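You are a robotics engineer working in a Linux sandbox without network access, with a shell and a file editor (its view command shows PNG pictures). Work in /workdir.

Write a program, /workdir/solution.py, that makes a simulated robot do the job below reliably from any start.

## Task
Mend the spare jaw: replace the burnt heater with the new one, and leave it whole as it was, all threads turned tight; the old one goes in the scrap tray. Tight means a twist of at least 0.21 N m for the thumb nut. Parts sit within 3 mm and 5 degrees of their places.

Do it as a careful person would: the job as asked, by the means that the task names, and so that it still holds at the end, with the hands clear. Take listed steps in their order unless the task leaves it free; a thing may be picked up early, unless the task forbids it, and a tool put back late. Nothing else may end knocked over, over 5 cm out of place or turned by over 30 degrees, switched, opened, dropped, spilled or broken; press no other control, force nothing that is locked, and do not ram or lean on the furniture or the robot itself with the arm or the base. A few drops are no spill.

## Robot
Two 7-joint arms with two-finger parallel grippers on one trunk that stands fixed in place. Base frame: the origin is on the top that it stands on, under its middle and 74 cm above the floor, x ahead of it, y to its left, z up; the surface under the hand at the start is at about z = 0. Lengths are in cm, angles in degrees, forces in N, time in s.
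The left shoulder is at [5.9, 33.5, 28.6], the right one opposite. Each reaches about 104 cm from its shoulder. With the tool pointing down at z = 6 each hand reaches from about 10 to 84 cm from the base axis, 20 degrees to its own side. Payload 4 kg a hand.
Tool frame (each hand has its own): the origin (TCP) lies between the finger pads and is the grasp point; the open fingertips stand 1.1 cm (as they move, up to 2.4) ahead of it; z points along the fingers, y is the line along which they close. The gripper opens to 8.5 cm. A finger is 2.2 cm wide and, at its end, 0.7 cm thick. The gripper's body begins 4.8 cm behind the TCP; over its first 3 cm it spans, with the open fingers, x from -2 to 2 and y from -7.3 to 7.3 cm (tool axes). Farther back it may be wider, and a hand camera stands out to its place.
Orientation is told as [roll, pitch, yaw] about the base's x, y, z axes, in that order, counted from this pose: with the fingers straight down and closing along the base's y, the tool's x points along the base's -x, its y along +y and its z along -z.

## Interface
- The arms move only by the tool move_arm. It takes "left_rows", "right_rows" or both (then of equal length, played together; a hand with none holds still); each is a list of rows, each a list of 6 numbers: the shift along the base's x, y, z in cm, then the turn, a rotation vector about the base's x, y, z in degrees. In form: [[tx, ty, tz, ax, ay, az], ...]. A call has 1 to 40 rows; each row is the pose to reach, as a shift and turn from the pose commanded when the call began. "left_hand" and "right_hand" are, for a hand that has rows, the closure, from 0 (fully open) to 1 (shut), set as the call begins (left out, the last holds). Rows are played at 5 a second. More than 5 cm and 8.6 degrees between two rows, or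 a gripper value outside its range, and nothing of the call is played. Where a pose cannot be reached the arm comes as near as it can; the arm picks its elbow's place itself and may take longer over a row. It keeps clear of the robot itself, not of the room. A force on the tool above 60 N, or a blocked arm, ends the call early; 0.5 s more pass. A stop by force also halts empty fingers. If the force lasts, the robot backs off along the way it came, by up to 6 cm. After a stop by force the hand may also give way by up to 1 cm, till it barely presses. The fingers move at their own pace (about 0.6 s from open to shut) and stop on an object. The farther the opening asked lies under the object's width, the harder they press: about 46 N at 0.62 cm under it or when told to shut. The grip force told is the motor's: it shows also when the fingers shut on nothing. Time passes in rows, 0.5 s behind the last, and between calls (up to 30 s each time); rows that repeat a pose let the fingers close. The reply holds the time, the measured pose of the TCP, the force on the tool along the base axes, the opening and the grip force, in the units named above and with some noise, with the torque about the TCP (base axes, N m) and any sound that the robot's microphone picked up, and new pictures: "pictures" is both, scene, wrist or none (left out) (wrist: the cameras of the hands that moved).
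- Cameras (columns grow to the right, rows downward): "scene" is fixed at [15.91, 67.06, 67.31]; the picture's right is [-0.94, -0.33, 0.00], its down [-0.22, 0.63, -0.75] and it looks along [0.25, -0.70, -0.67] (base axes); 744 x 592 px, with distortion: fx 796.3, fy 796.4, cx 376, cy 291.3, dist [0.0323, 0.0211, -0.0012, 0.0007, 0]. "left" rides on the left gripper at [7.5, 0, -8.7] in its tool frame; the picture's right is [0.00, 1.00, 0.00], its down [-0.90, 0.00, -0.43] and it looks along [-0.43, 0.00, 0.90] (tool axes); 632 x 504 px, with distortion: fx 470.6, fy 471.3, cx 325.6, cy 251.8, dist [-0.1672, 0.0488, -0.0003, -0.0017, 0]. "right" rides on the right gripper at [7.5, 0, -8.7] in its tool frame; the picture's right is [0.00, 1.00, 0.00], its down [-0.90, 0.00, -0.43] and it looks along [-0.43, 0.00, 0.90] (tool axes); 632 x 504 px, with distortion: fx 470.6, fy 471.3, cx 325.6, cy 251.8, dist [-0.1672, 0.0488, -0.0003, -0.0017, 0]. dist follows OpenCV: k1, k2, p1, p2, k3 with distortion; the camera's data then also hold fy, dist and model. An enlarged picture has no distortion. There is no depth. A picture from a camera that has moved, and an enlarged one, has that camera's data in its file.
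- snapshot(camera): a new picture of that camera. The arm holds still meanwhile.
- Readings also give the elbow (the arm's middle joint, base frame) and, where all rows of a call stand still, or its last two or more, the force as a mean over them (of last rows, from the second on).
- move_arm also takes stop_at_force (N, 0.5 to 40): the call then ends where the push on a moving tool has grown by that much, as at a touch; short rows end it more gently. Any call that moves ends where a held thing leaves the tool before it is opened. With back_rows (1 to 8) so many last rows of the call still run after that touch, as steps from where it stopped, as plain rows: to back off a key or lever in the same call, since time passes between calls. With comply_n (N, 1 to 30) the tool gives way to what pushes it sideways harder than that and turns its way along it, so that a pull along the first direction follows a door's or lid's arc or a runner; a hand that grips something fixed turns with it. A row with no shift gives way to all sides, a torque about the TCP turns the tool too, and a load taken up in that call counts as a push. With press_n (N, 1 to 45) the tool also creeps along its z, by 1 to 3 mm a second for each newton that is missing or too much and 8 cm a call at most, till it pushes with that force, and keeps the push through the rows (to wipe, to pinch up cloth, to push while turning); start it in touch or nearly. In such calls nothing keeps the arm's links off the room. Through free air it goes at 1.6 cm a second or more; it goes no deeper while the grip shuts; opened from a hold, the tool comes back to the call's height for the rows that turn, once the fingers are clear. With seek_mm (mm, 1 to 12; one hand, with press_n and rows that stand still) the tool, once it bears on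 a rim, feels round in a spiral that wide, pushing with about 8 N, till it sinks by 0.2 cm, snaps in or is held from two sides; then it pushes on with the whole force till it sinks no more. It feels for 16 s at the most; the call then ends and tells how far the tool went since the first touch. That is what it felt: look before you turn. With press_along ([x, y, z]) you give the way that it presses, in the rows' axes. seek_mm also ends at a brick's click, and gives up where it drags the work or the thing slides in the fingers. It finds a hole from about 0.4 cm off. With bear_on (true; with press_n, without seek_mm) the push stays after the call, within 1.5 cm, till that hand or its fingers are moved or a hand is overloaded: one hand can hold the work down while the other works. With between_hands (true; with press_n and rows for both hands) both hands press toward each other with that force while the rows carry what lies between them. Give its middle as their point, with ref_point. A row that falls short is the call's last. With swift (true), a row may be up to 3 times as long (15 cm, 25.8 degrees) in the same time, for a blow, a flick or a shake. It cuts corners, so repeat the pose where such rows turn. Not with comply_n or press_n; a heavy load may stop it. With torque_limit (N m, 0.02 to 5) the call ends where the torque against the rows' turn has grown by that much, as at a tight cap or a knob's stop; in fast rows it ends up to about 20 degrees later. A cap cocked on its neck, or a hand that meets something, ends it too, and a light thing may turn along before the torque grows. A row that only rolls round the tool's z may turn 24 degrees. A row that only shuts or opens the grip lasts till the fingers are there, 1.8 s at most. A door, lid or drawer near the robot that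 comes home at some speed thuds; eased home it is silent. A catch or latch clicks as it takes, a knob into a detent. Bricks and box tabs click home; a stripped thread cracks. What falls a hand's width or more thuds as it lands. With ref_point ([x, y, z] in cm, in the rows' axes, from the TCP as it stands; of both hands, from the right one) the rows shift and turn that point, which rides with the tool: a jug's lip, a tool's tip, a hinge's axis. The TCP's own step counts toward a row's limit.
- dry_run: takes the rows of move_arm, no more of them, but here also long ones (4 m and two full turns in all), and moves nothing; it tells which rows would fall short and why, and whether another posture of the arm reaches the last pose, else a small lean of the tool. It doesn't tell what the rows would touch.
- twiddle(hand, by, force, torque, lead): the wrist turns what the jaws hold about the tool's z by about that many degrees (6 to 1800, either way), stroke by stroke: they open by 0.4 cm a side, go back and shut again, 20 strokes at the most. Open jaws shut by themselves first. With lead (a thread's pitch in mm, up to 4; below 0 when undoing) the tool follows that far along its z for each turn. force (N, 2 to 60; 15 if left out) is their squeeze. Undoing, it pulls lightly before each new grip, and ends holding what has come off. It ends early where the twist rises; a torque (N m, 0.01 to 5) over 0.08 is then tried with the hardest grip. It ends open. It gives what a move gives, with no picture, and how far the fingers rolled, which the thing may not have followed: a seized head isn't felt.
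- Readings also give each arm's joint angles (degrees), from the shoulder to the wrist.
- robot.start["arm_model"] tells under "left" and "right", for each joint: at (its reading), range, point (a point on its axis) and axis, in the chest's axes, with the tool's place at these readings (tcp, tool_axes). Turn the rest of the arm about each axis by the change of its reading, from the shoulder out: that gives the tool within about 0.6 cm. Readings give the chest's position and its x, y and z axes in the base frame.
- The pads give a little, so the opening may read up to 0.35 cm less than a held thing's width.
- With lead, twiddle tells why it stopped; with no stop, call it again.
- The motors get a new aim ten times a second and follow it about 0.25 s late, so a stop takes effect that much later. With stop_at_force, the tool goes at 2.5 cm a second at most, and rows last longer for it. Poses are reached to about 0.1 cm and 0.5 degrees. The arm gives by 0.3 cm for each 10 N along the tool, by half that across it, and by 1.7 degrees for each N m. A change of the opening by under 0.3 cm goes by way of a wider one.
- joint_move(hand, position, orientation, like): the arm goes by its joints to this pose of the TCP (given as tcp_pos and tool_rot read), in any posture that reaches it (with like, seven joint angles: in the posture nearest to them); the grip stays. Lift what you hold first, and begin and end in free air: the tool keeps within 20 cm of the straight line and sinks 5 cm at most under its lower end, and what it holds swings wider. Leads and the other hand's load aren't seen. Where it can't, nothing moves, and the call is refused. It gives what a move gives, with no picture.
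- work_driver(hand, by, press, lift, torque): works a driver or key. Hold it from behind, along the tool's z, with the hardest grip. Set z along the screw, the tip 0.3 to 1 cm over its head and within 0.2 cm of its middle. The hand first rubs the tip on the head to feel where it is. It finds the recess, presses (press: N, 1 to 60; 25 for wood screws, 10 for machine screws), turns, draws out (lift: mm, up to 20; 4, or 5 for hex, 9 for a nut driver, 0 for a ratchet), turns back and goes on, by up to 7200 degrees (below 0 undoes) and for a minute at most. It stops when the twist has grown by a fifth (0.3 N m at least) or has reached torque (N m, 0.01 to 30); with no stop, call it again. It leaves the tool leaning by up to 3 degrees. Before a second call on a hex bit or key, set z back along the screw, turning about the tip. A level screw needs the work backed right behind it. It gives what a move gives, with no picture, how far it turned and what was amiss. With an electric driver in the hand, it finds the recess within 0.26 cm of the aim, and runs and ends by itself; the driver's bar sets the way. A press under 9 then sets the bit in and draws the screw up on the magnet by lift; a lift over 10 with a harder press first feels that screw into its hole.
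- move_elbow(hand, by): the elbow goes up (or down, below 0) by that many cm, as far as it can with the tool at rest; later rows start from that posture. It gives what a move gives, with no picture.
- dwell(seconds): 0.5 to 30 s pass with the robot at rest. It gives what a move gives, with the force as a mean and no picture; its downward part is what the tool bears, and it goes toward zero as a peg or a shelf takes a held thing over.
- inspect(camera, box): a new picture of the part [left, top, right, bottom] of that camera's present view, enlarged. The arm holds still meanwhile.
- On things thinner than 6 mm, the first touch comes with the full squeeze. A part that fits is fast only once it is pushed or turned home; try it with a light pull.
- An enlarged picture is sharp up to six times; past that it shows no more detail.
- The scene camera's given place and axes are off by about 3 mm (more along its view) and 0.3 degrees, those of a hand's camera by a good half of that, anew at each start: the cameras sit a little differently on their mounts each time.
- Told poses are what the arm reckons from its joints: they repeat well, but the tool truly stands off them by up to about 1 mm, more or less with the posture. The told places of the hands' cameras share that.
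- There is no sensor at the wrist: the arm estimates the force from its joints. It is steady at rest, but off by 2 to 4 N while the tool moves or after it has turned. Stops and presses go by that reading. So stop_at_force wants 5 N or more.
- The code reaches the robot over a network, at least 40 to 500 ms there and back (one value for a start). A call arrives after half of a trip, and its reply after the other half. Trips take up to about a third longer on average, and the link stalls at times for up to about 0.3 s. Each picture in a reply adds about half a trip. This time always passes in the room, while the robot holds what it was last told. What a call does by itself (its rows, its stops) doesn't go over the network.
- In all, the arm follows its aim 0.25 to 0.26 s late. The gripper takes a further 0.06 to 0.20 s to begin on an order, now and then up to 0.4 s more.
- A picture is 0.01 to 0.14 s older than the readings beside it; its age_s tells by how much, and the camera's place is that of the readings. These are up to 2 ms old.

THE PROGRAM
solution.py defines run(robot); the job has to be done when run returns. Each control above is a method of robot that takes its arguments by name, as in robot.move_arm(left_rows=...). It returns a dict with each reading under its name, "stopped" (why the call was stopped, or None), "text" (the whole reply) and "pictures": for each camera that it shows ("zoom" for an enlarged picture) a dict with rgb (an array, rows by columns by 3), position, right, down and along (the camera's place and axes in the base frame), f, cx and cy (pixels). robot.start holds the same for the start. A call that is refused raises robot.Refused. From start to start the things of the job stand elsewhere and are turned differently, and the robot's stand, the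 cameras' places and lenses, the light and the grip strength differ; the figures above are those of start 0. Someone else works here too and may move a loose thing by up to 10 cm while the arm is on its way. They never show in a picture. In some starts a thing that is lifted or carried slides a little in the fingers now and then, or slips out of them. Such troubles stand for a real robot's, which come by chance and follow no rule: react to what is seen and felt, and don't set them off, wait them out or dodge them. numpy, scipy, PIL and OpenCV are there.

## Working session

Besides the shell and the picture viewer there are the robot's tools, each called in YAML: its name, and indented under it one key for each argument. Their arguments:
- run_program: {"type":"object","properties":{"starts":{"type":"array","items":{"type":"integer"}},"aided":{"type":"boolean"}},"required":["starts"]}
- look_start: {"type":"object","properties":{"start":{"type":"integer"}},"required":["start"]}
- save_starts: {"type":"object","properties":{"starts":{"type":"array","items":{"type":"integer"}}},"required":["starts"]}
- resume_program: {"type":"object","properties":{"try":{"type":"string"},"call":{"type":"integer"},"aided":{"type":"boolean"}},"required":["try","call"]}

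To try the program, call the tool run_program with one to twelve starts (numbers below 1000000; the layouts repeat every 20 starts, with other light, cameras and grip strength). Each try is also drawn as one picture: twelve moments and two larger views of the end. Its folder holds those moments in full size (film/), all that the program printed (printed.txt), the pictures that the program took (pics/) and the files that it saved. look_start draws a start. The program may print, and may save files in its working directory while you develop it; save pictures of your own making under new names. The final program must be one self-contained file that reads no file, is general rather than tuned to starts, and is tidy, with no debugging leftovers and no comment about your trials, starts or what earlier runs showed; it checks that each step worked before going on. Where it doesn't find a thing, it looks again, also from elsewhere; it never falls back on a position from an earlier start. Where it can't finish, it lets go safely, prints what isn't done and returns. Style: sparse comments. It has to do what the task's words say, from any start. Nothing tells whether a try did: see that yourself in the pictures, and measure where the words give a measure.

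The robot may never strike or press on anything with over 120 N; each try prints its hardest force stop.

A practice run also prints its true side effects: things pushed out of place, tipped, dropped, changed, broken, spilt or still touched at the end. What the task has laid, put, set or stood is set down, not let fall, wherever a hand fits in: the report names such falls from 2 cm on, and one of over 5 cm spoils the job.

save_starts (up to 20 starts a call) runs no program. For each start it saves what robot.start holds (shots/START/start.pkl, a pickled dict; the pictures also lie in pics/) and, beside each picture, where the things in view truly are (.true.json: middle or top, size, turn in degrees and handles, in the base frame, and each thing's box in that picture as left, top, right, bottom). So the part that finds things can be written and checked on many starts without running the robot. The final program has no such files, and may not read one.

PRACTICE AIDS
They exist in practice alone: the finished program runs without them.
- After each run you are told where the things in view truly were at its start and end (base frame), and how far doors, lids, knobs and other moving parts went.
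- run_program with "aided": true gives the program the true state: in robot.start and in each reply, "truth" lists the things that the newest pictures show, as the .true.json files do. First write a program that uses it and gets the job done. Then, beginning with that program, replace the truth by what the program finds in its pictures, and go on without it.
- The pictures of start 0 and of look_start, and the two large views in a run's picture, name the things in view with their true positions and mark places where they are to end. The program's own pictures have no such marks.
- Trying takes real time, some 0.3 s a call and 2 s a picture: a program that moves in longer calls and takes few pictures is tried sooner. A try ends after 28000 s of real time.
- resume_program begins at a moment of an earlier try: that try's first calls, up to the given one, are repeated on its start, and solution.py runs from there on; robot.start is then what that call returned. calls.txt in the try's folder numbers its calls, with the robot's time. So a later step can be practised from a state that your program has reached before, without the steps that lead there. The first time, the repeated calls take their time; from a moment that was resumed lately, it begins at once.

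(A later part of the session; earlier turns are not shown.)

```bash
cd /workdir && sed -n 50,330p runs/011_start310/log.txt | grep -v '= plan' | sed -E "s/ j \[[^]]*\]//; s/snap (right|left) \[.*/snap \1/" | cut -c1-200
```

```text
#24 snap right
#26 t64 mo r 12 {'t_hand': 0.01} [26.39, 14.47, 20.02] [0.1, 0.1, -85.3] F [-2.3, -0.8, -0.5] Mz 0.09 w 8.52 
  = approach 29 8.50 -> Plan(right 3.9 None [[26.0, 14.0, 20.0, 275.0, 0.0], [26.0, 14.0, 20.0, 275.0, 0.0]]) 
#27 snap right
#29 t67 mo r 11 {'t_hand': 0.01} [19.45, 10.86, 29.43] [0.0, 0.1, -0.4] F [-2.4, -0.2, -0.1] Mz -0.11 w 8.52 
  = approach 26 8.50 -> Plan(right 6.6 None [[19.0, 11.0, 29.0, 360.0, 0.0], [19.0, 11.0, 29.0, 360.0, 0.0]]) 
#30 snap right
  = calibrate 4 ((. [29.92, 6.9, 23.69]) (. [33.96, 11.43, 29.3]) (. [26.39, 14.47, 20.02]) (. [19.45, 10.86, 29.43])) [26.68, 10.82, 269.95] -> ([26.53, 9.97, 270.05] [0.21, 0.11, 0.39, -0.2, -0.13, 
>> bring new heater<on the bench [14.51, 25.43, 273.1]> on the bench
>> pick new heater<on the bench [14.51, 25.43, 273.1]> on the bench
#32 t72 mo r 12 {'t_hand': 0.65} [14.49, 24.48, 12.62] [-0.2, 23.8, -87.0] F [-0.3, -0.3, -1.4] Mz -0.08 w 3.0 
  = approach 15 3.00 -> Plan(right 24.3 None [[15.0, 24.0, 13.0, 273.0, 24.0], [15.0, 11.0, 3.0, 270.0, 24.0]]) 
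#33 snap right
  = part_candidates new heater [14.51, 25.43] 12.00 -> ((0.98 14.51 24.63 95.00) (0.47 3.91 29.63 170.00) (0.42 6.91 33.43 135.00)) 
  = fit_part new heater (14.51 24.63 95.00) -> ([14.52, 24.64, 93.26] 0.86) 
  = sight new heater<on the bench [14.52, 24.64, 273.26]> [14.51, 25.43] 12.00 -> True 
#34 t74 mo r 2  [14.55, 23.66, 7.49] [0.0, 23.9, -86.8] F [-2.6, -0.6, -1.0] Mz -0.26 w 3.0 
#35 snap right
  = part_candidates new heater [14.52, 24.64] 12.00 -> ((0.93 14.52 24.64 95.00) (0.41 5.92 30.04 0.00) (0.36 6.32 33.24 160.00)) 
  = fit_part new heater (14.52 24.64 95.00) -> ([14.52, 24.58, 93.29] 0.73) 
  = sight new heater<on the bench [14.52, 24.58, 273.29]> [14.52, 24.64] 12.00 -> True 
#36 t75 mo r 1  [14.54, 23.65, 7.5] [0.0, 23.9, -86.8] F [-1.2, -1.6, 0.4] Mz -0.18 w 3.0 
#37 t78 mo r 11 {'_force': 9} [14.49, 23.62, 3.34] [0.0, 23.8, -86.8] F [0.7, 0.1, -2.6] Mz 0.0 w 3.0 
#38 t79 mo r 1 {'t_hand': 1.0} [14.5, 23.62, 3.36] [0.0, 23.8, -86.8] F [-0.7, 0.6, -1.0] Mz -0.05 w 1.6 
#39 t81 mo r 5  [14.6, 23.59, 12.67] [0.0, 23.8, -86.8] F [-0.1, 1.1, -2.9] Mz 0.08 w 1.6 
#41 t82 mo r 4  [14.97, 10.94, 12.63] [0.2, 24.1, -89.9] F [-0.5, 1.2, -3.0] Mz 0.05 w 1.6 
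  = approach 11 -> Plan(right 11.9 None [[15.0, 11.0, 13.0, 270.0, 24.0], [15.0, 11.0, 3.0, 270.0, 24.0]]) 
>> set_down new heater<in the hand [14.52, 24.58, 273.29]> on the bench [15.0, 11.04, 3.34, 270.05, 24.0]
#42 snap right
  = fit_held new heater [14.98, 11.9, 9.29] -> ([-0.02, 0.03, -0.14, 1.58, 0.25] 0.75) 
#43 t84 mo r 3  [14.96, 11.0, 4.54] [0.2, 24.0, -89.8] F [1.9, 0.6, -3.1] Mz 0.3 w 1.6 
#44 t87 mo r 9 {'_force': 7} [14.94, 11.1, 3.36] [0.1, 24.0, -89.8] F [1.4, 0.0, -2.5] Mz -0.02 w 1.6 !! stopped in row 9 (right hand): the force on the tool changed by as much as was asked; the comma
#45 t88 mo r 3 {'_force': 7} [14.99, 11.04, 3.31] [0.1, 24.0, -89.9] F [-1.0, -0.6, 1.4] Mz -0.17 w 1.6 !! stopped in row 3 (right hand): the force on the tool changed by as much as was asked; the com
#46 t89 mo r 1 {'t_hand': 0.65} [14.99, 11.03, 3.31] [0.1, 24.0, -89.8] F [-1.7, 0.6, 1.2] Mz -0.16 w 3.0 
#47 t91 mo r 3  [15.0, 11.01, 12.68] [0.3, 24.0, -89.8] F [-1.9, -0.9, 1.8] Mz -0.22 w 3.0 
#48 snap right
  = part_candidates new heater [15.0, 12.0] 12.00 -> ((0.94 15.00 12.00 90.00) (0.57 22.20 16.80 90.00)) 
  = fit_part new heater (15.00 12.00 90.00) -> ([15.01, 12.03, 90.22] 0.80) 
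  = sight new heater<on the bench [15.01, 12.03, 270.22]> [15.0, 12.0] 12.00 -> True 
>> bring thumb nut<on the jaw [26.52, 16.17, 270.05]> on the bench
>> pick thumb nut<on the jaw [26.52, 16.17, 270.05]> on the bench
#50 t95 mo r 16 {'t_hand': 0.51} [26.5, 16.24, 12.64] [-0.3, 0.2, 150.0] F [-2.6, -0.5, 0.8] Mz -0.13 w 4.2 
  = approach 9 4.20 -> Plan(right 16.8 None [[27.0, 16.0, 13.0, 150.0, 0.0], [15.0, 2.0, 3.0, 210.0, 0.0]]) 
#51 t97 mo r 7 {'_force': 9} [26.53, 16.17, 9.88] [-0.1, 0.2, 150.1] F [0.4, -1.3, 1.0] Mz 0.14 w 4.2 
#52 t98 mo r 1  [26.55, 16.17, 9.92] [-0.2, 0.2, 150.1] F [-0.2, 0.3, 0.6] Mz 0.02 w 4.2 
#53 t100 mo r 1 {'t_hand': 1.0} [26.56, 16.19, 9.93] [-0.1, 0.2, 150.1] F [-0.4, 1.7, 0.8] Mz -0.02 w 2.79 
>> unscrew thumb nut<on the jaw [26.52, 16.17, 150.05]>
#54 t104 mo r 19 {'t_hand': 1.0} [26.45, 16.29, 9.98] [0.1, 0.0, -33.9] F [1.0, 4.0, -6.7] Mz -0.13 w 2.79 
#55 t109 mo r 19 {'t_hand': 0.56} [26.56, 16.14, 9.98] [-0.3, -0.1, 150.1] F [0.2, 0.3, -0.7] Mz -0.04 w 3.8 
#56 t114 mo r 19 {'t_hand': 1.0} [26.45, 16.29, 10.1] [0.0, 0.0, -33.6] F [1.9, 4.7, -7.4] Mz 0.01 w 2.83 
#57 t119 mo r 19 {'t_hand': 0.56} [26.5, 16.19, 10.05] [-0.2, 0.1, 149.8] F [-0.1, 0.0, -0.9] Mz 0.06 w 3.8 
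#58 t124 mo r 19 {'t_hand': 1.0} [26.52, 16.22, 10.15] [0.1, 0.1, -33.9] F [2.2, 5.5, -9.5] Mz 0.0 w 2.83 
#59 t129 mo r 19 {'t_hand': 0.56} [26.52, 16.18, 10.17] [-0.3, -0.2, 150.0] F [-0.5, 0.5, 1.5] Mz -0.03 w 3.72 
#60 t134 mo r 19 {'t_hand': 1.0} [26.51, 16.24, 10.23] [-0.2, -0.1, -33.6] F [0.7, 3.0, -7.8] Mz -0.02 w 2.89 
#61 t139 mo r 19 {'t_hand': 0.56} [26.55, 16.23, 10.2] [-0.4, -0.1, 149.8] F [0.1, 1.3, 0.1] Mz -0.06 w 3.76 
#62 t144 mo r 19 {'t_hand': 1.0} [26.48, 16.26, 10.26] [-0.1, 0.1, -33.5] F [1.5, 5.2, -8.9] Mz -0.08 w 2.89 
#63 t149 mo r 19 {'t_hand': 0.56} [26.52, 16.17, 10.29] [-0.2, 0.1, 149.8] F [-0.1, 0.2, -0.7] Mz 0.1 w 3.76 
#64 t154 mo r 19 {'t_hand': 1.0} [26.5, 16.24, 10.36] [-0.1, 0.2, -33.5] F [-0.1, 4.0, -7.4] Mz -0.02 w 2.89 
#65 t159 mo r 19 {'t_hand': 0.56} [26.51, 16.16, 10.28] [-0.3, -0.2, 149.8] F [0.6, 0.4, -0.3] Mz 0.15 w 3.76 
#66 t163 mo r 19 {'t_hand': 1.0} [26.49, 16.24, 10.37] [-0.1, -0.1, -33.7] F [1.3, 6.0, -7.4] Mz 0.15 w 2.89 
#67 t169 mo r 19 {'t_hand': 0.56} [26.52, 16.19, 10.35] [-0.3, -0.3, 149.7] F [0.5, -0.4, 0.7] Mz 0.05 w 3.76 
#68 t173 mo r 19 {'t_hand': 1.0} [26.47, 16.25, 10.44] [0.0, 0.0, -33.7] F [0.6, 4.6, -8.9] Mz 0.07 w 2.89 
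#69 t179 mo r 19 {'t_hand': 0.56} [26.61, 16.14, 10.44] [-0.2, 0.0, 149.6] F [-0.7, 0.0, -0.2] Mz 0.17 w 3.76 
#70 t183 mo r 19 {'t_hand': 1.0} [26.46, 16.26, 10.53] [0.0, 0.0, -33.8] F [1.1, 3.7, -7.0] Mz 0.07 w 2.79 
#71 t188 mo r 19 {'t_hand': 0.56} [26.57, 16.2, 10.47] [-0.3, 0.1, 149.7] F [1.1, 1.7, -0.6] Mz -0.02 w 3.8 
#72 t193 mo r 19 {'t_hand': 1.0} [26.46, 16.26, 10.57] [0.0, 0.1, -33.7] F [-0.4, 2.9, -8.3] Mz 0.1 w 2.79 
#73 t198 mo r 19 {'t_hand': 0.56} [26.57, 16.21, 10.63] [0.0, -0.3, 149.7] F [-0.5, 0.0, -1.1] Mz 0.29 w 3.8 
#74 t203 mo r 19 {'t_hand': 1.0} [26.48, 16.25, 10.7] [0.1, -0.1, -33.4] F [0.2, 3.7, -8.9] Mz -0.12 w 2.83 
#75 t208 mo r 19 {'t_hand': 0.56} [26.57, 16.23, 10.64] [-0.4, -0.2, 149.9] F [1.0, 0.0, -1.0] Mz 0.17 w 3.8 
#76 t213 mo r 19 {'t_hand': 1.0} [26.48, 16.25, 10.66] [-0.1, 0.0, -33.8] F [-0.3, 2.5, -9.4] Mz -0.02 w 2.83 
#77 t218 mo r 19 {'t_hand': 0.56} [26.55, 16.19, 10.65] [-0.3, -0.1, 149.7] F [-0.8, 0.9, -0.7] Mz 0.23 w 3.72 
#78 t223 mo r 19 {'t_hand': 1.0} [26.56, 16.2, 11.1] [-0.4, -0.1, -33.9] F [1.3, 1.4, 0.0] Mz 0.13 w 2.89 
#79 t224 mo r 3  [26.57, 16.18, 11.49] [-0.3, -0.1, -34.0] F [0.2, 0.3, -0.3] Mz -0.08 w 2.89 
  = is_caught 0.40 -> False 
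#80 t225 mo r 3  [26.52, 16.15, 12.65] [-0.3, -0.1, -34.1] F [2.2, 0.9, -0.2] Mz -0.07 w 2.89 
#82 t229 mo r 15  [15.04, 2.04, 12.6] [0.0, -0.1, -149.7] F [-1.1, 0.7, -0.5] Mz 0.06 w 2.89 
  = approach 10 -> Plan(right 11.8 None [[15.0, 2.0, 13.0, 210.0, 0.0], [15.0, 2.0, 3.0, 210.0, 0.0]]) 
>> set_down thumb nut<in the hand [26.52, 16.17, 150.05]> on the bench [15.0, 2.0, 2.55, 210.05, 0.0]
#83 snap right
  = fit_held thumb nut [15.04, 2.04, 10.05] -> ([0.22, 0.02, -0.03, 0.11, -0.0] 0.78) 
#84 t231 mo r 3  [15.15, 2.08, 3.7] [0.0, -0.2, -150.1] F [-0.3, -0.1, -0.2] Mz 0.12 w 2.89 
#85 t233 mo r 9 {'_force': 7} [15.13, 2.11, 2.55] [0.0, -0.2, -150.1] F [1.1, -1.6, 0.2] Mz 0.01 w 2.89 !! stopped in row 9 (right hand): the force on the tool changed by as much as was asked; the com
#86 t234 mo r 2 {'_force': 7} [15.13, 2.12, 2.55] [0.0, -0.2, -150.1] F [0.9, 1.3, 1.0] Mz -0.03 w 2.89 !! stopped in row 2 (right hand): the force on the tool changed by as much as was asked; the com
#87 t236 mo r 1 {'t_hand': 0.51} [15.13, 2.12, 2.55] [0.0, -0.2, -150.1] F [0.3, 1.6, 0.9] Mz 0.03 w 4.16 
#88 t237 mo r 3  [15.23, 2.09, 12.67] [0.0, -0.1, -150.1] F [-0.5, 1.4, 0.1] Mz -0.04 w 4.16 
#89 snap right
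  = part_candidates thumb nut [15.0, 2.0] 12.00 -> ((0.95 15.13 2.03 0.00) (0.57 15.13 8.93 0.00) (0.52 22.83 0.03 0.00) (0.51 22.23 -7.57 0.00)) 
  = fit_part thumb nut (15.13 2.03 0.00) -> ([15.04, 1.99, -0.0] 1.00) 
  = sight thumb nut<on the bench [15.04, 1.99, 210.05]> [15.0, 2.0] 12.00 -> True 
>> bring thumb nut<on the jaw [26.53, 3.77, 270.05]> on the bench
>> pick thumb nut<on the jaw [26.53, 3.77, 270.05]> on the bench
#91 t240 mo r 8 {'t_hand': 0.51} [26.57, 3.81, 12.57] [0.1, -0.1, 149.9] F [0.1, 1.3, -0.1] Mz -0.15 w 4.16 
  = approach 26 4.20 -> Plan(right 17.0 None [[27.0, 4.0, 13.0, 150.0, 0.0], [7.0, 14.0, 3.0, 330.0, 0.0]]) 
#92 t242 mo r 7 {'_force': 9} [26.51, 3.77, 9.94] [0.1, -0.1, 150.1] F [-1.4, 1.5, 0.7] Mz 0.16 w 4.16 
#93 t243 mo r 1  [26.5, 3.76, 9.94] [0.1, -0.1, 150.1] F [-1.6, 1.6, 0.3] Mz 0.13 w 4.16 
#94 t244 mo r 1 {'t_hand': 1.0} [26.52, 3.8, 9.95] [0.0, -0.1, 150.1] F [-0.2, 2.1, 0.6] Mz 0.13 w 2.79 
>> unscrew thumb nut<on the jaw [26.53, 3.77, 150.05]>
#95 t248 mo r 19 {'t_hand': 1.0} [26.49, 3.83, 10.01] [0.1, 0.0, -33.8] F [1.1, 4.4, -9.4] Mz 0.17 w 2.79 
#96 t254 mo r 19 {'t_hand': 0.56} [26.51, 3.79, 9.95] [-0.2, -0.1, 150.1] F [-1.8, 0.4, 0.5] Mz -0.06 w 3.8 
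#97 t258 mo r 19 {'t_hand': 1.0} [26.51, 3.83, 10.08] [0.1, -0.1, -33.7] F [0.8, 4.1, -10.8] Mz -0.16 w 2.83 
#98 t264 mo r 19 {'t_hand': 0.56} [26.52, 3.79, 10.08] [-0.1, 0.2, 150.0] F [-1.1, 1.1, -1.2] Mz -0.03 w 3.8 
#99 t268 mo r 19 {'t_hand': 1.0} [26.47, 3.84, 10.16] [0.2, 0.1, -33.7] F [-0.6, 6.5, -10.7] Mz -0.03 w 2.83 
#100 t274 mo r 19 {'t_hand': 0.56} [26.47, 3.82, 10.13] [-0.2, 0.2, 149.7] F [0.3, 0.7, -0.5] Mz 0.15 w 3.72 
#101 t278 mo r 19 {'t_hand': 1.0} [26.52, 3.82, 10.2] [-0.1, 0.2, -33.8] F [1.3, 3.6, -10.8] Mz -0.07 w 2.89 
#102 t283 mo r 19 {'t_hand': 0.56} [26.47, 3.8, 10.19] [-0.3, 0.1, 149.8] F [-0.2, 0.2, -0.5] Mz 0.18 w 3.76 
#103 t288 mo r 19 {'t_hand': 1.0} [26.5, 3.86, 10.28] [0.0, 0.3, -33.8] F [-1.5, 6.0, -9.8] Mz 0.14 w 2.89 
#104 t293 mo r 19 {'t_hand': 0.56} [26.46, 3.86, 10.3] [0.0, 0.3, 150.0] F [0.3, 1.4, -0.8] Mz 0.19 w 3.76 
#105 t298 mo r 19 {'t_hand': 1.0} [26.5, 3.83, 10.36] [0.1, 0.0, -34.0] F [0.7, 2.0, -8.9] Mz 0.09 w 2.89 
#106 t303 mo r 19 {'t_hand': 0.56} [26.54, 3.71, 10.3] [-0.2, -0.1, 149.9] F [0.3, 1.8, -1.2] Mz 0.14 w 3.76 
#107 t308 mo r 19 {'t_hand': 1.0} [26.46, 3.87, 10.38] [0.1, 0.2, -33.8] F [-0.1, 6.2, -9.0] Mz -0.05 w 2.89 
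#108 t313 mo r 19 {'t_hand': 0.56} [26.54, 3.79, 10.35] [-0.1, 0.1, 149.8] F [0.6, -0.2, -1.3] Mz 0.2 w 3.76 
#109 t318 mo r 19 {'t_hand': 1.0} [26.51, 3.82, 10.48] [0.1, 0.1, -33.8] F [0.9, 4.2, -7.2] Mz 0.1 w 2.83 
#110 t323 mo r 19 {'t_hand': 0.56} [26.59, 3.73, 10.45] [0.1, 0.0, 149.7] F [0.1, 0.1, -2.0] Mz 0.32 w 3.8 
#111 t328 mo r 19 {'t_hand': 1.0} [26.5, 3.84, 10.54] [0.1, 0.1, -34.1] F [2.3, 3.9, -9.1] Mz 0.03 w 2.79 
#112 t333 mo r 19 {'t_hand': 0.56} [26.54, 3.82, 10.5] [-0.1, 0.1, 150.0] F [-0.9, 0.2, -0.2] Mz 0.34 w 3.8 
#113 t338 mo r 19 {'t_hand': 1.0} [26.51, 3.83, 10.58] [0.1, 0.1, -33.8] F [0.9, 3.9, -12.0] Mz -0.11 w 2.83 
#114 t343 mo r 19 {'t_hand': 0.56} [26.53, 3.8, 10.49] [0.0, 0.0, 149.9] F [-1.4, 0.6, -0.6] Mz 0.11 w 3.8 
#115 t348 mo r 19 {'t_hand': 1.0} [26.49, 3.88, 10.57] [0.0, 0.2, -33.6] F [0.8, 5.7, -10.7] Mz -0.01 w 2.83 
#116 t353 mo r 19 {'t_hand': 0.56} [26.52, 3.79, 10.6] [-0.1, -0.2, 149.8] F [-1.4, 1.0, -1.6] Mz 0.06 w 3.72 
#117 t358 mo r 19 {'t_hand': 1.0} [26.49, 3.84, 10.7] [0.1, -0.1, -33.7] F [1.7, 4.9, -13.2] Mz -0.07 w 2.89 
#118 t363 mo r 19 {'t_hand': 0.56} [26.46, 3.8, 10.68] [0.0, -0.1, 150.0] F [-1.3, -0.5, -1.8] Mz 0.01 w 3.76 
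#119 t368 mo r 19 {'t_hand': 1.0} [26.52, 3.8, 11.12] [0.2, 0.0, -33.8] F [-0.6, 1.8, 0.2] Mz 0.02 w 2.89 
#120 t369 mo r 3  [26.51, 3.77, 11.5] [0.2, 0.0, -34.0] F [-0.2, 1.7, -1.4] Mz -0.1 w 2.89 
  = is_caught 0.40 -> False 
#121 t370 mo r 3  [26.49, 3.75, 12.59] [0.2, 0.0, -34.0] F [0.4, 0.2, -1.5] Mz -0.03 w 2.89 
#123 t374 mo r 15  [6.97, 14.06, 12.59] [-0.4, 0.1, -149.9] F [-1.7, -0.3, -2.0] Mz 0.11 w 2.89 
  = approach 40 -> Plan(right 12.2 None [[7.0, 14.0, 13.0, 210.0, 0.0], [7.0, 14.0, 3.0, 210.0, 0.0]]) 
>> set_down thumb nut<in the hand [26.53, 3.77, 150.05]> on the bench [7.0, 14.0, 2.55, 210.05, 0.0]
#124 snap right
  = fit_held thumb nut [6.96, 14.08, 10.04] -> ([0.12, 0.07, -0.06, 0.49, 0.0] 0.76) 
#125 t376 mo r 3  [7.08, 14.09, 3.69] [0.0, -0.1, -149.8] F [-0.6, 0.7, -3.4] Mz 0.29 w 2.89 
#126 t378 mo r 9 {'_force': 7} [7.09, 14.09, 2.58] [0.0, -0.1, -149.8] F [0.0, -0.2, 3.1] Mz -0.06 w 2.89 !! stopped in row 9 (right hand): the force on the tool changed by as much as was asked; the c
#127 t380 mo r 3 {'_force': 7} [7.09, 14.08, 2.58] [0.0, -0.1, -149.8] F [-0.9, -0.6, 0.8] Mz -0.02 w 2.89 !! stopped in row 3 (right hand): the force on the tool changed by as much as was asked; the 
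#128 t381 mo r 1 {'t_hand': 0.51} [7.09, 14.09, 2.58] [0.0, -0.1, -149.8] F [-1.4, 0.2, 0.9] Mz -0.02 w 4.16 
#129 t382 mo r 3  [7.07, 14.03, 12.67] [-0.1, -0.1, -149.8] F [0.5, 0.7, -1.5] Mz -0.2 w 4.16 
#130 snap right
  = part_candidates thumb nut [7.0, 14.0] 12.00 -> ((0.94 7.13 14.03 0.00) (0.55 14.93 9.03 0.00) (0.42 14.93 12.43 0.00) (0.41 15.03 15.13 0.00)) 
  = fit_part thumb nut (7.13 14.03 0.00) -> ([7.05, 13.99, -0.0] 1.00) 
  = sight thumb nut<on the bench [7.05, 13.99, 210.05]> [7.0, 14.0] 12.00 -> True 
>> bring spacer sleeve<on the jaw [26.52, 16.17, 270.05]> on the bench
>> pick spacer sleeve<on the jaw [26.52, 16.17, 270.05]> on the bench
#132 t384 mo r 5 {'t_hand': 0.58} [26.57, 16.2, 12.62] [0.0, -0.1, -149.7] F [-0.4, -0.2, 0.0] Mz -0.12 w 3.6 
  = approach 19 3.60 -> Plan(right 16.2 None [[27.0, 16.0, 13.0, 210.0, 0.0], [15.0, 22.0, 3.0, 210.0, 0.0]]) 
#133 t387 mo r 11 {'_force': 9} [26.51, 16.16, 8.58] [0.1, 0.0, -149.8] F [2.0, -2.3, -1.0] Mz 0.06 w 3.6 
#134 t388 mo r 1  [26.52, 16.18, 8.61] [0.1, 0.0, -149.8] F [2.6, -2.1, -1.5] Mz 0.04 w 3.6 
#135 t389 mo r 1 {'t_hand': 1.0} [26.51, 16.18, 8.61] [0.1, 0.0, -150.3] F [1.9, -2.2, -0.4] Mz 0.03 w 2.12 
#136 t392 mo r 8  [26.47, 16.21, 12.62] [0.1, 0.1, -150.3] F [1.1, -2.2, -1.5] Mz -0.11 w 2.12 
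#138 t394 mo r 3  [17.0, 19.95, 12.51] [-0.2, 0.0, -149.8] F [2.1, -1.8, -0.5] Mz 0.02 w 2.12 
  = approach 7 -> Plan(right 13.0 None [[17.0, 20.0, 13.0, 210.0, 0.0], [17.0, 20.0, 3.0, 210.0, 0.0]]) 
>> set_down spacer sleeve<in the hand [26.52, 16.17, 210.05]> on the bench [17.0, 20.0, 2.8, 210.05, 0.0]
#139 snap right
  = fit_held spacer sleeve [17.0, 19.96, 9.71] -> ([0.21, 0.1, -0.05, -0.38, 0.0] 0.68) 
#140 t395 mo r 3  [17.2, 20.1, 3.98] [-0.2, 0.0, -149.8] F [1.4, -2.0, 0.6] Mz 0.01 w 2.12 
#141 t397 mo r 9 {'_force': 7} [17.19, 20.17, 2.79] [-0.1, 0.0, -149.8] F [-1.1, -0.6, 5.6] Mz 0.05 w 2.12 
#142 t399 mo r 1 {'t_hand': 0.58} [17.19, 20.15, 2.78] [-0.1, 0.0, -149.8] F [0.2, 0.3, -0.6] Mz 0.12 w 3.52 
#143 t400 mo r 3  [17.11, 20.08, 12.61] [-0.2, 0.0, -149.8] F [-1.3, 1.3, -1.7] Mz -0.02 w 3.52 
#144 snap right
  = part_candidates spacer sleeve [17.0, 20.0] 12.00 -> ((0.95 17.35 20.15 0.00) (0.76 15.15 16.05 0.00) (0.69 8.25 14.65 0.00) (0.49 22.35 20.75 0.00)) 
  = fit_part spacer sleeve (17.35 20.15 0.00) -> ([17.18, 20.09, 0.0] 0.80) 
  = sight spacer sleeve<on the bench [17.18, 20.09, 210.05]> [17.0, 20.0] 12.00 -> True 
>> bring spacer sleeve<on the jaw [26.53, 3.77, 270.05]> on the bench
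>> pick spacer sleeve<on the jaw [26.53, 3.77, 270.05]> on the bench
#146 t403 mo r 5 {'t_hand': 0.58} [26.56, 3.74, 12.61] [-0.1, 0.0, -149.9] F [-1.8, 0.9, -1.9] Mz -0.04 w 3.52 
  = approach 12 3.60 -> Plan(right 16.7 None [[27.0, 4.0, 13.0, 210.0, 0.0], [17.0, -4.0, 3.0, 210.0, 0.0]]) 
#147 t406 mo r 11 {'_force': 9} [26.53, 3.76, 8.57] [0.1, 0.0, -149.9] F [0.5, -0.4, 1.7] Mz 0.13 w 3.52 
#148 t407 mo r 1 {'t_hand': 1.0} [26.53, 3.76, 8.57] [0.1, 0.0, -150.4] F [1.1, 0.5, 0.7] Mz 0.03 w 2.12 
#149 t409 mo r 8  [26.57, 3.76, 12.64] [0.1, 0.0, -150.4] F [1.2, 0.3, -0.6] Mz 0.13 w 2.12 
#151 t412 mo r 8  [22.99, 26.04, 12.56] [0.0, 0.0, -89.8] F [1.7, -0.2, 2.0] Mz -0.01 w 2.12 
  = approach 41 -> Plan(right 12.4 None [[23.0, 26.0, 13.0, 270.0, 0.0], [23.0, 26.0, 3.0, 270.0, 0.0]]) 
>> set_down spacer sleeve<in the hand [26.53, 3.77, 210.05]> on the bench [23.0, 26.0, 2.8, 270.05, 0.0]
#152 snap right
  = fit_held spacer sleeve [22.99, 26.04, 9.76] -> ([0.26, -0.02, -0.13, -0.22, -0.0] 0.87) 
#153 t413 mo r 3  [22.97, 26.24, 4.09] [0.1, 0.1, -89.9] F [1.5, 0.7, 1.1] Mz 0.21 w 2.12 
#154 t416 mo r 9 {'_force': 7} [22.96, 26.23, 2.77] [0.0, 0.0, -89.9] F [-0.6, -0.1, 2.0] Mz -0.02 w 2.12 !! stopped in row 9 (right hand): the force on the tool changed by as much as was asked; the c
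#155 t417 mo r 1 {'t_hand': 0.58} [23.0, 26.17, 2.77] [0.0, 0.0, -89.9] F [-0.9, -0.5, 0.0] Mz -0.1 w 3.52 
#156 t419 mo r 3  [23.01, 26.14, 12.59] [0.0, 0.1, -89.9] F [0.2, 0.1, 0.1] Mz -0.05 w 3.52 
#157 snap right
  = part_candidates spacer sleeve [23.0, 26.0] 12.00 -> ((0.98 23.05 26.25 0.00) (0.58 22.55 21.05 0.00) (0.42 22.45 17.05 0.00) (0.37 30.75 21.35 0.00)) 
  = fit_part spacer sleeve (23.05 26.25 0.00) -> ([22.99, 26.02, -0.0] 0.75) 
  = sight spacer sleeve<on the bench [22.99, 26.02, 270.05]> [23.0, 26.0] 12.00 -> True 
>> bring crimp bar<on the jaw [26.53, 9.97, 270.05]> on the bench
>> pick crimp bar<on the jaw [26.53, 9.97, 270.05]> on the bench
#159 t421 mo r 5 {'t_hand': 0.49} [26.53, 9.94, 12.68] [0.1, 0.3, -89.9] F [-1.2, -1.8, -0.2] Mz -0.2 w 4.32 
  = approach 30 4.40 -> Plan(right 23.0 None [[27.0, 10.0, 13.0, 270.0, 0.0], [37.0, 22.0, 3.0, 270.0, 0.0]]) 
#160 t425 mo r 15 {'_force': 9} [26.52, 9.93, 6.76] [0.0, 0.0, -89.9] F [2.4, 1.9, 0.6] Mz 0.13 w 4.32 
#161 t425 mo r 1  [26.53, 9.91, 6.75] [0.0, 0.0, -89.9] F [1.0, 1.8, 1.9] Mz 0.11 w 4.32 
#162 t427 mo r 1 {'t_hand': 1.0} [26.52, 9.9, 6.75] [0.0, 0.0, -89.9] F [1.5, 0.8, 1.3] Mz 0.16 w 3.0 
#163 t430 mo r 12  [26.57, 9.99, 12.6] [0.0, 0.0, -89.9] F [1.9, 0.5, -4.5] Mz 0.08 w 3.0 
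#165 t432 mo r 4  [37.01, 22.03, 12.55] [0.1, 0.0, -89.9] F [1.6, 1.0, -3.7] Mz 0.02 w 3.0 
  = approach 20 -> Plan(right 18.8 None [[37.0, 22.0, 13.0, 270.0, 0.0], [37.0, 22.0, 3.0, 270.0, 0.0]]) 
>> set_down crimp bar<in the hand [26.53, 9.97, 270.05]> on the bench [37.0, 22.0, 2.8, 270.05, 0.0]
#166 snap right
  = fit_held crimp bar [37.01, 22.03, 9.75] -> ([0.06, -0.02, 0.06, 0.06, -0.04] 0.71) 
#167 t433 mo r 3  [36.97, 22.07, 3.93] [0.0, 0.0, -89.9] F [1.8, 2.0, -3.5] Mz 0.12 w 3.0 
#168 t436 mo r 9 {'_force': 7} [36.98, 22.12, 2.77] [0.0, 0.0, -89.9] F [0.6, -3.1, -1.0] Mz 0.24 w 3.0 !! stopped in row 9 (right hand): the force on the tool changed by as much as was asked; the com
#169 t437 mo r 1 {'t_hand': 0.49} [36.98, 22.11, 2.8] [0.0, 0.0, -89.9] F [0.1, -2.9, -1.3] Mz 0.07 w 4.36 
#170 t438 mo r 3  [37.01, 22.11, 12.62] [0.0, 0.0, -89.9] F [0.5, -3.3, -1.2] Mz 0.05 w 4.36 
#171 snap right
  = part_candidates crimp bar [37.0, 22.0] 12.00 -> ((0.98 37.00 22.00 90.00) (0.45 25.20 20.60 0.00) (0.40 27.40 17.60 40.00) (0.39 30.80 20.60 0.00)) 
  = fit_part crimp bar (37.00 22.00 90.00) -> ([36.99, 22.13, 90.0] 0.90) 
  = sight crimp bar<on the bench [36.99, 22.13, 270.0]> [37.0, 22.0] 12.00 -> True 
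>> bring burnt heater<on the jaw [26.53, 9.97, 270.05]> in the scrap tray
>> pick burnt heater<on the jaw [26.53, 9.97, 270.05]> in the scrap tray
#173 t441 mo r 4 {'t_hand': 0.65} [26.51, 10.47, 12.62] [0.0, -12.0, -90.2] F [-1.2, 0.0, -0.5] Mz 0.1 w 2.96 
  = approach 71 3.00 -> Plan(right 15.0 None [[27.0, 10.0, 13.0, 270.0, -12.0], [27.0, -14.0, 4.0, 270.0, -12.0]]) 
#174 t444 mo r 15 {'_force': 9} [26.49, 10.47, 6.76] [-0.1, -12.1, -90.2] F [-0.1, -0.7, 0.3] Mz 0.13 w 2.96 
#175 t445 mo r 1  [26.5, 10.47, 6.8] [0.0, -12.1, -90.2] F [0.2, -0.4, -0.6] Mz 0.04 w 2.96 
#176 t446 mo r 1 {'t_hand': 1.0} [26.5, 10.47, 6.8] [0.0, -12.0, -90.2] F [0.5, -0.2, -0.4] Mz -0.03 w 1.6 
#177 t449 mo r 12  [26.52, 10.48, 12.65] [0.0, -12.0, -90.2] F [-0.2, -1.3, -1.2] Mz -0.23 w 1.6 
#179 t452 mo r 7  [26.47, -14.29, 12.58] [0.0, -12.1, -90.3] F [0.6, -1.4, -2.3] Mz -0.02 w 1.6 
  = approach 28 -> Plan(right 3.8 None [[27.0, -14.0, 13.0, 270.0, -12.0], [27.0, -14.0, 4.0, 270.0, -12.0]]) 
>> set_down burnt heater<in the hand [26.53, 9.97, 270.05]> in the scrap tray [26.5, -14.21, 3.78, 270.0, -12.0]
#180 snap right
  = fit_held burnt heater [26.47, -14.78, 9.3] -> ([-0.19, 0.0, 0.14, 1.31, 0.21] 0.73) 
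#181 t453 mo r 2  [26.48, -14.27, 7.48] [0.1, -11.9, -89.8] F [1.0, -1.2, -1.5] Mz -0.09 w 1.6 
#182 t458 mo r 23 {'_force': 7} [26.42, -14.22, 3.79] [0.0, -12.0, -89.8] F [-1.6, -0.4, 2.8] Mz 0.2 w 1.6 !! stopped in row 23 (right hand): the force on the tool changed by as much as was asked; the
#183 t460 mo r 3 {'_force': 7} [26.43, -14.22, 3.79] [0.0, -12.0, -89.8] F [0.0, -0.2, 0.3] Mz 0.0 w 1.6 !! stopped in row 3 (right hand): the force on the tool changed by as much as was asked; the co
#184 t461 mo r 1 {'t_hand': 0.65} [26.43, -14.23, 3.79] [0.0, -12.0, -89.8] F [0.4, -0.5, -0.9] Mz -0.03 w 3.0 
#185 t462 mo r 3  [26.49, -14.2, 12.66] [0.2, -11.9, -89.8] F [1.2, 1.6, -1.8] Mz -0.23 w 3.0 
#187 t465 mo r 12 {'t_hand': 0.01} [30.88, -14.67, 21.91] [-0.2, 0.0, 179.8] F [-0.6, -0.5, -3.0] Mz -0.14 w 8.48 
  = approach 25 8.50 -> Plan(right 1.9 None [[31.0, -15.0, 22.0, 180.0, 0.0], [31.0, -15.0, 22.0, 180.0, 0.0]]) 
#188 snap right
  = find_tray 1 [26.5, -14.7] 15.00 -> [26.2, -15.0, 90.0] 
  = fit_part burnt heater [26.5, -14.7, 270.0] 0.50 1.00 -> ([26.49, -14.8, 270.18] 1.00) 
>> bring new heater<on the bench [15.01, 12.03, 270.22]> on the jaw
>> pick new heater<on the bench [15.01, 12.03, 270.22]> on the jaw
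#190 t469 mo r 12 {'t_hand': 0.65} [14.98, 11.98, 12.57] [-0.1, -0.3, -89.8] F [1.9, -1.2, -0.2] Mz -0.12 w 3.0 
  = approach 10 3.00 -> Plan(right 15.9 None [[15.0, 12.0, 13.0, 270.0, 0.0], [27.0, 10.0, 7.0, 270.0, 0.0]]) 
#191 snap right
  = part_candidates new heater [15.01, 12.03] 12.00 -> ((0.95 15.21 12.03 90.00) (0.55 22.01 12.83 90.00) (0.54 22.01 15.83 90.00) (0.47 15.01 5.23 90.00)) 
  = fit_part new heater (15.21 12.03 90.00) -> ([15.04, 12.06, 90.08] 0.94) 
  = sight new heater<on the bench [15.04, 12.06, 270.08]> [15.01, 12.03] 12.00 -> True 
#192 t471 mo r 2  [15.04, 12.1, 7.26] [-0.1, -0.2, -89.9] F [1.2, -0.2, -0.6] Mz -0.1 w 3.0 
#193 snap right
  = part_candidates new heater [15.04, 12.06] 12.00 -> ((0.92 15.04 12.26 90.00) (0.53 21.84 15.86 90.00) (0.44 15.04 5.26 90.00) (0.34 26.24 8.66 110.00)) 
  = fit_part new heater (15.04 12.26 90.00) -> ([15.01, 12.08, 90.02] 0.85) 
  = sight new heater<on the bench [15.01, 12.08, 270.02]> [15.04, 12.06] 12.00 -> True 
#194 t472 mo r 1  [15.05, 12.1, 7.31] [-0.1, -0.1, -90.0] F [1.2, -0.6, -0.5] Mz -0.13 w 3.0 
#195 t475 mo r 11 {'_force': 9} [14.95, 12.01, 3.04] [0.1, 0.2, -90.0] F [0.2, 0.8, -0.3] Mz -0.05 w 3.0 
#196 t476 mo r 1 {'t_hand': 1.0} [15.02, 12.11, 3.11] [0.1, 0.2, -90.0] F [-2.2, -0.4, 0.5] Mz -0.14 w 1.6 
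#197 t478 mo r 5  [14.98, 12.08, 12.64] [0.2, 0.2, -89.9] F [0.8, -0.4, -2.5] Mz -0.31 w 1.6 
#199 t479 mo r 3  [26.59, 9.94, 12.61] [0.0, 0.2, -90.0] F [-0.3, 1.4, -0.1] Mz -0.07 w 1.6 
  = approach 2 -> Plan(right 10.2 None [[27.0, 10.0, 13.0, 270.0, 0.0], [27.0, 10.0, 7.0, 270.0, 0.0]]) 
>> fit new heater<in the hand [15.01, 12.08, 270.02]> [26.53, 9.97, 270.05]
#200 snap right
  = fit_held new heater [26.59, 9.95, 9.51] -> ([0.14, 0.06, -0.02, 0.61, 0.17] 0.82) 
#201 t480 mo r 1  [26.53, 10.07, 12.57] [0.2, 0.2, -90.0] F [-0.3, 1.4, -0.3] Mz -0.19 w 1.6 
#202 t481 mo r 2  [26.47, 10.14, 7.58] [-0.1, 0.0, -90.0] F [-0.3, 0.6, -1.3] Mz -0.07 w 1.6 
#203 t484 mo r 9 {'_force': 7} [26.51, 10.05, 6.6] [0.0, 0.1, -90.0] F [0.1, -1.1, 0.3] Mz 0.03 w 1.6 !! stopped in row 9 (right hand): the force on the tool changed by as much as was asked; the comma
#204 t485 mo r 1 {'t_hand': 0.65} [26.52, 10.06, 6.6] [0.0, 0.1, -90.0] F [0.4, 0.5, -0.6] Mz 0.0 w 3.0 
#205 t486 mo r 1  [26.47, 10.14, 8.13] [-0.1, 0.1, -90.0] F [1.0, -0.6, 0.3] Mz -0.09 w 3.0 
#206 snap right
  = fit_held new heater [26.53, 9.97, 3.5] -> ([0.01, 0.01, 0.07, 0.95, -0.17] 0.80) 
#207 t487 mo r 2  [26.55, 10.11, 12.65] [0.0, 0.1, -90.0] F [2.2, 0.2, -0.6] Mz -0.08 w 3.0 
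  = verify_seat new heater<on the jaw [26.53, 9.97, 270.05]> -> True 
>> bring crimp bar<on the bench [36.99, 22.13, 270.0]> on the jaw
>> pick crimp bar<on the bench [36.99, 22.13, 270.0]> on the jaw
#209 t489 mo r 4 {'t_hand': 0.49} [37.01, 22.11, 12.57] [-0.1, -0.1, -90.0] F [-0.2, -1.3, -0.5] Mz 0.04 w 4.39 
  = approach 7 4.40 -> Plan(right 13.4 None [[37.0, 22.0, 13.0, 270.0, 0.0], [27.0, 10.0, 7.0, 270.0, 0.0]]) 
#210 snap right
```

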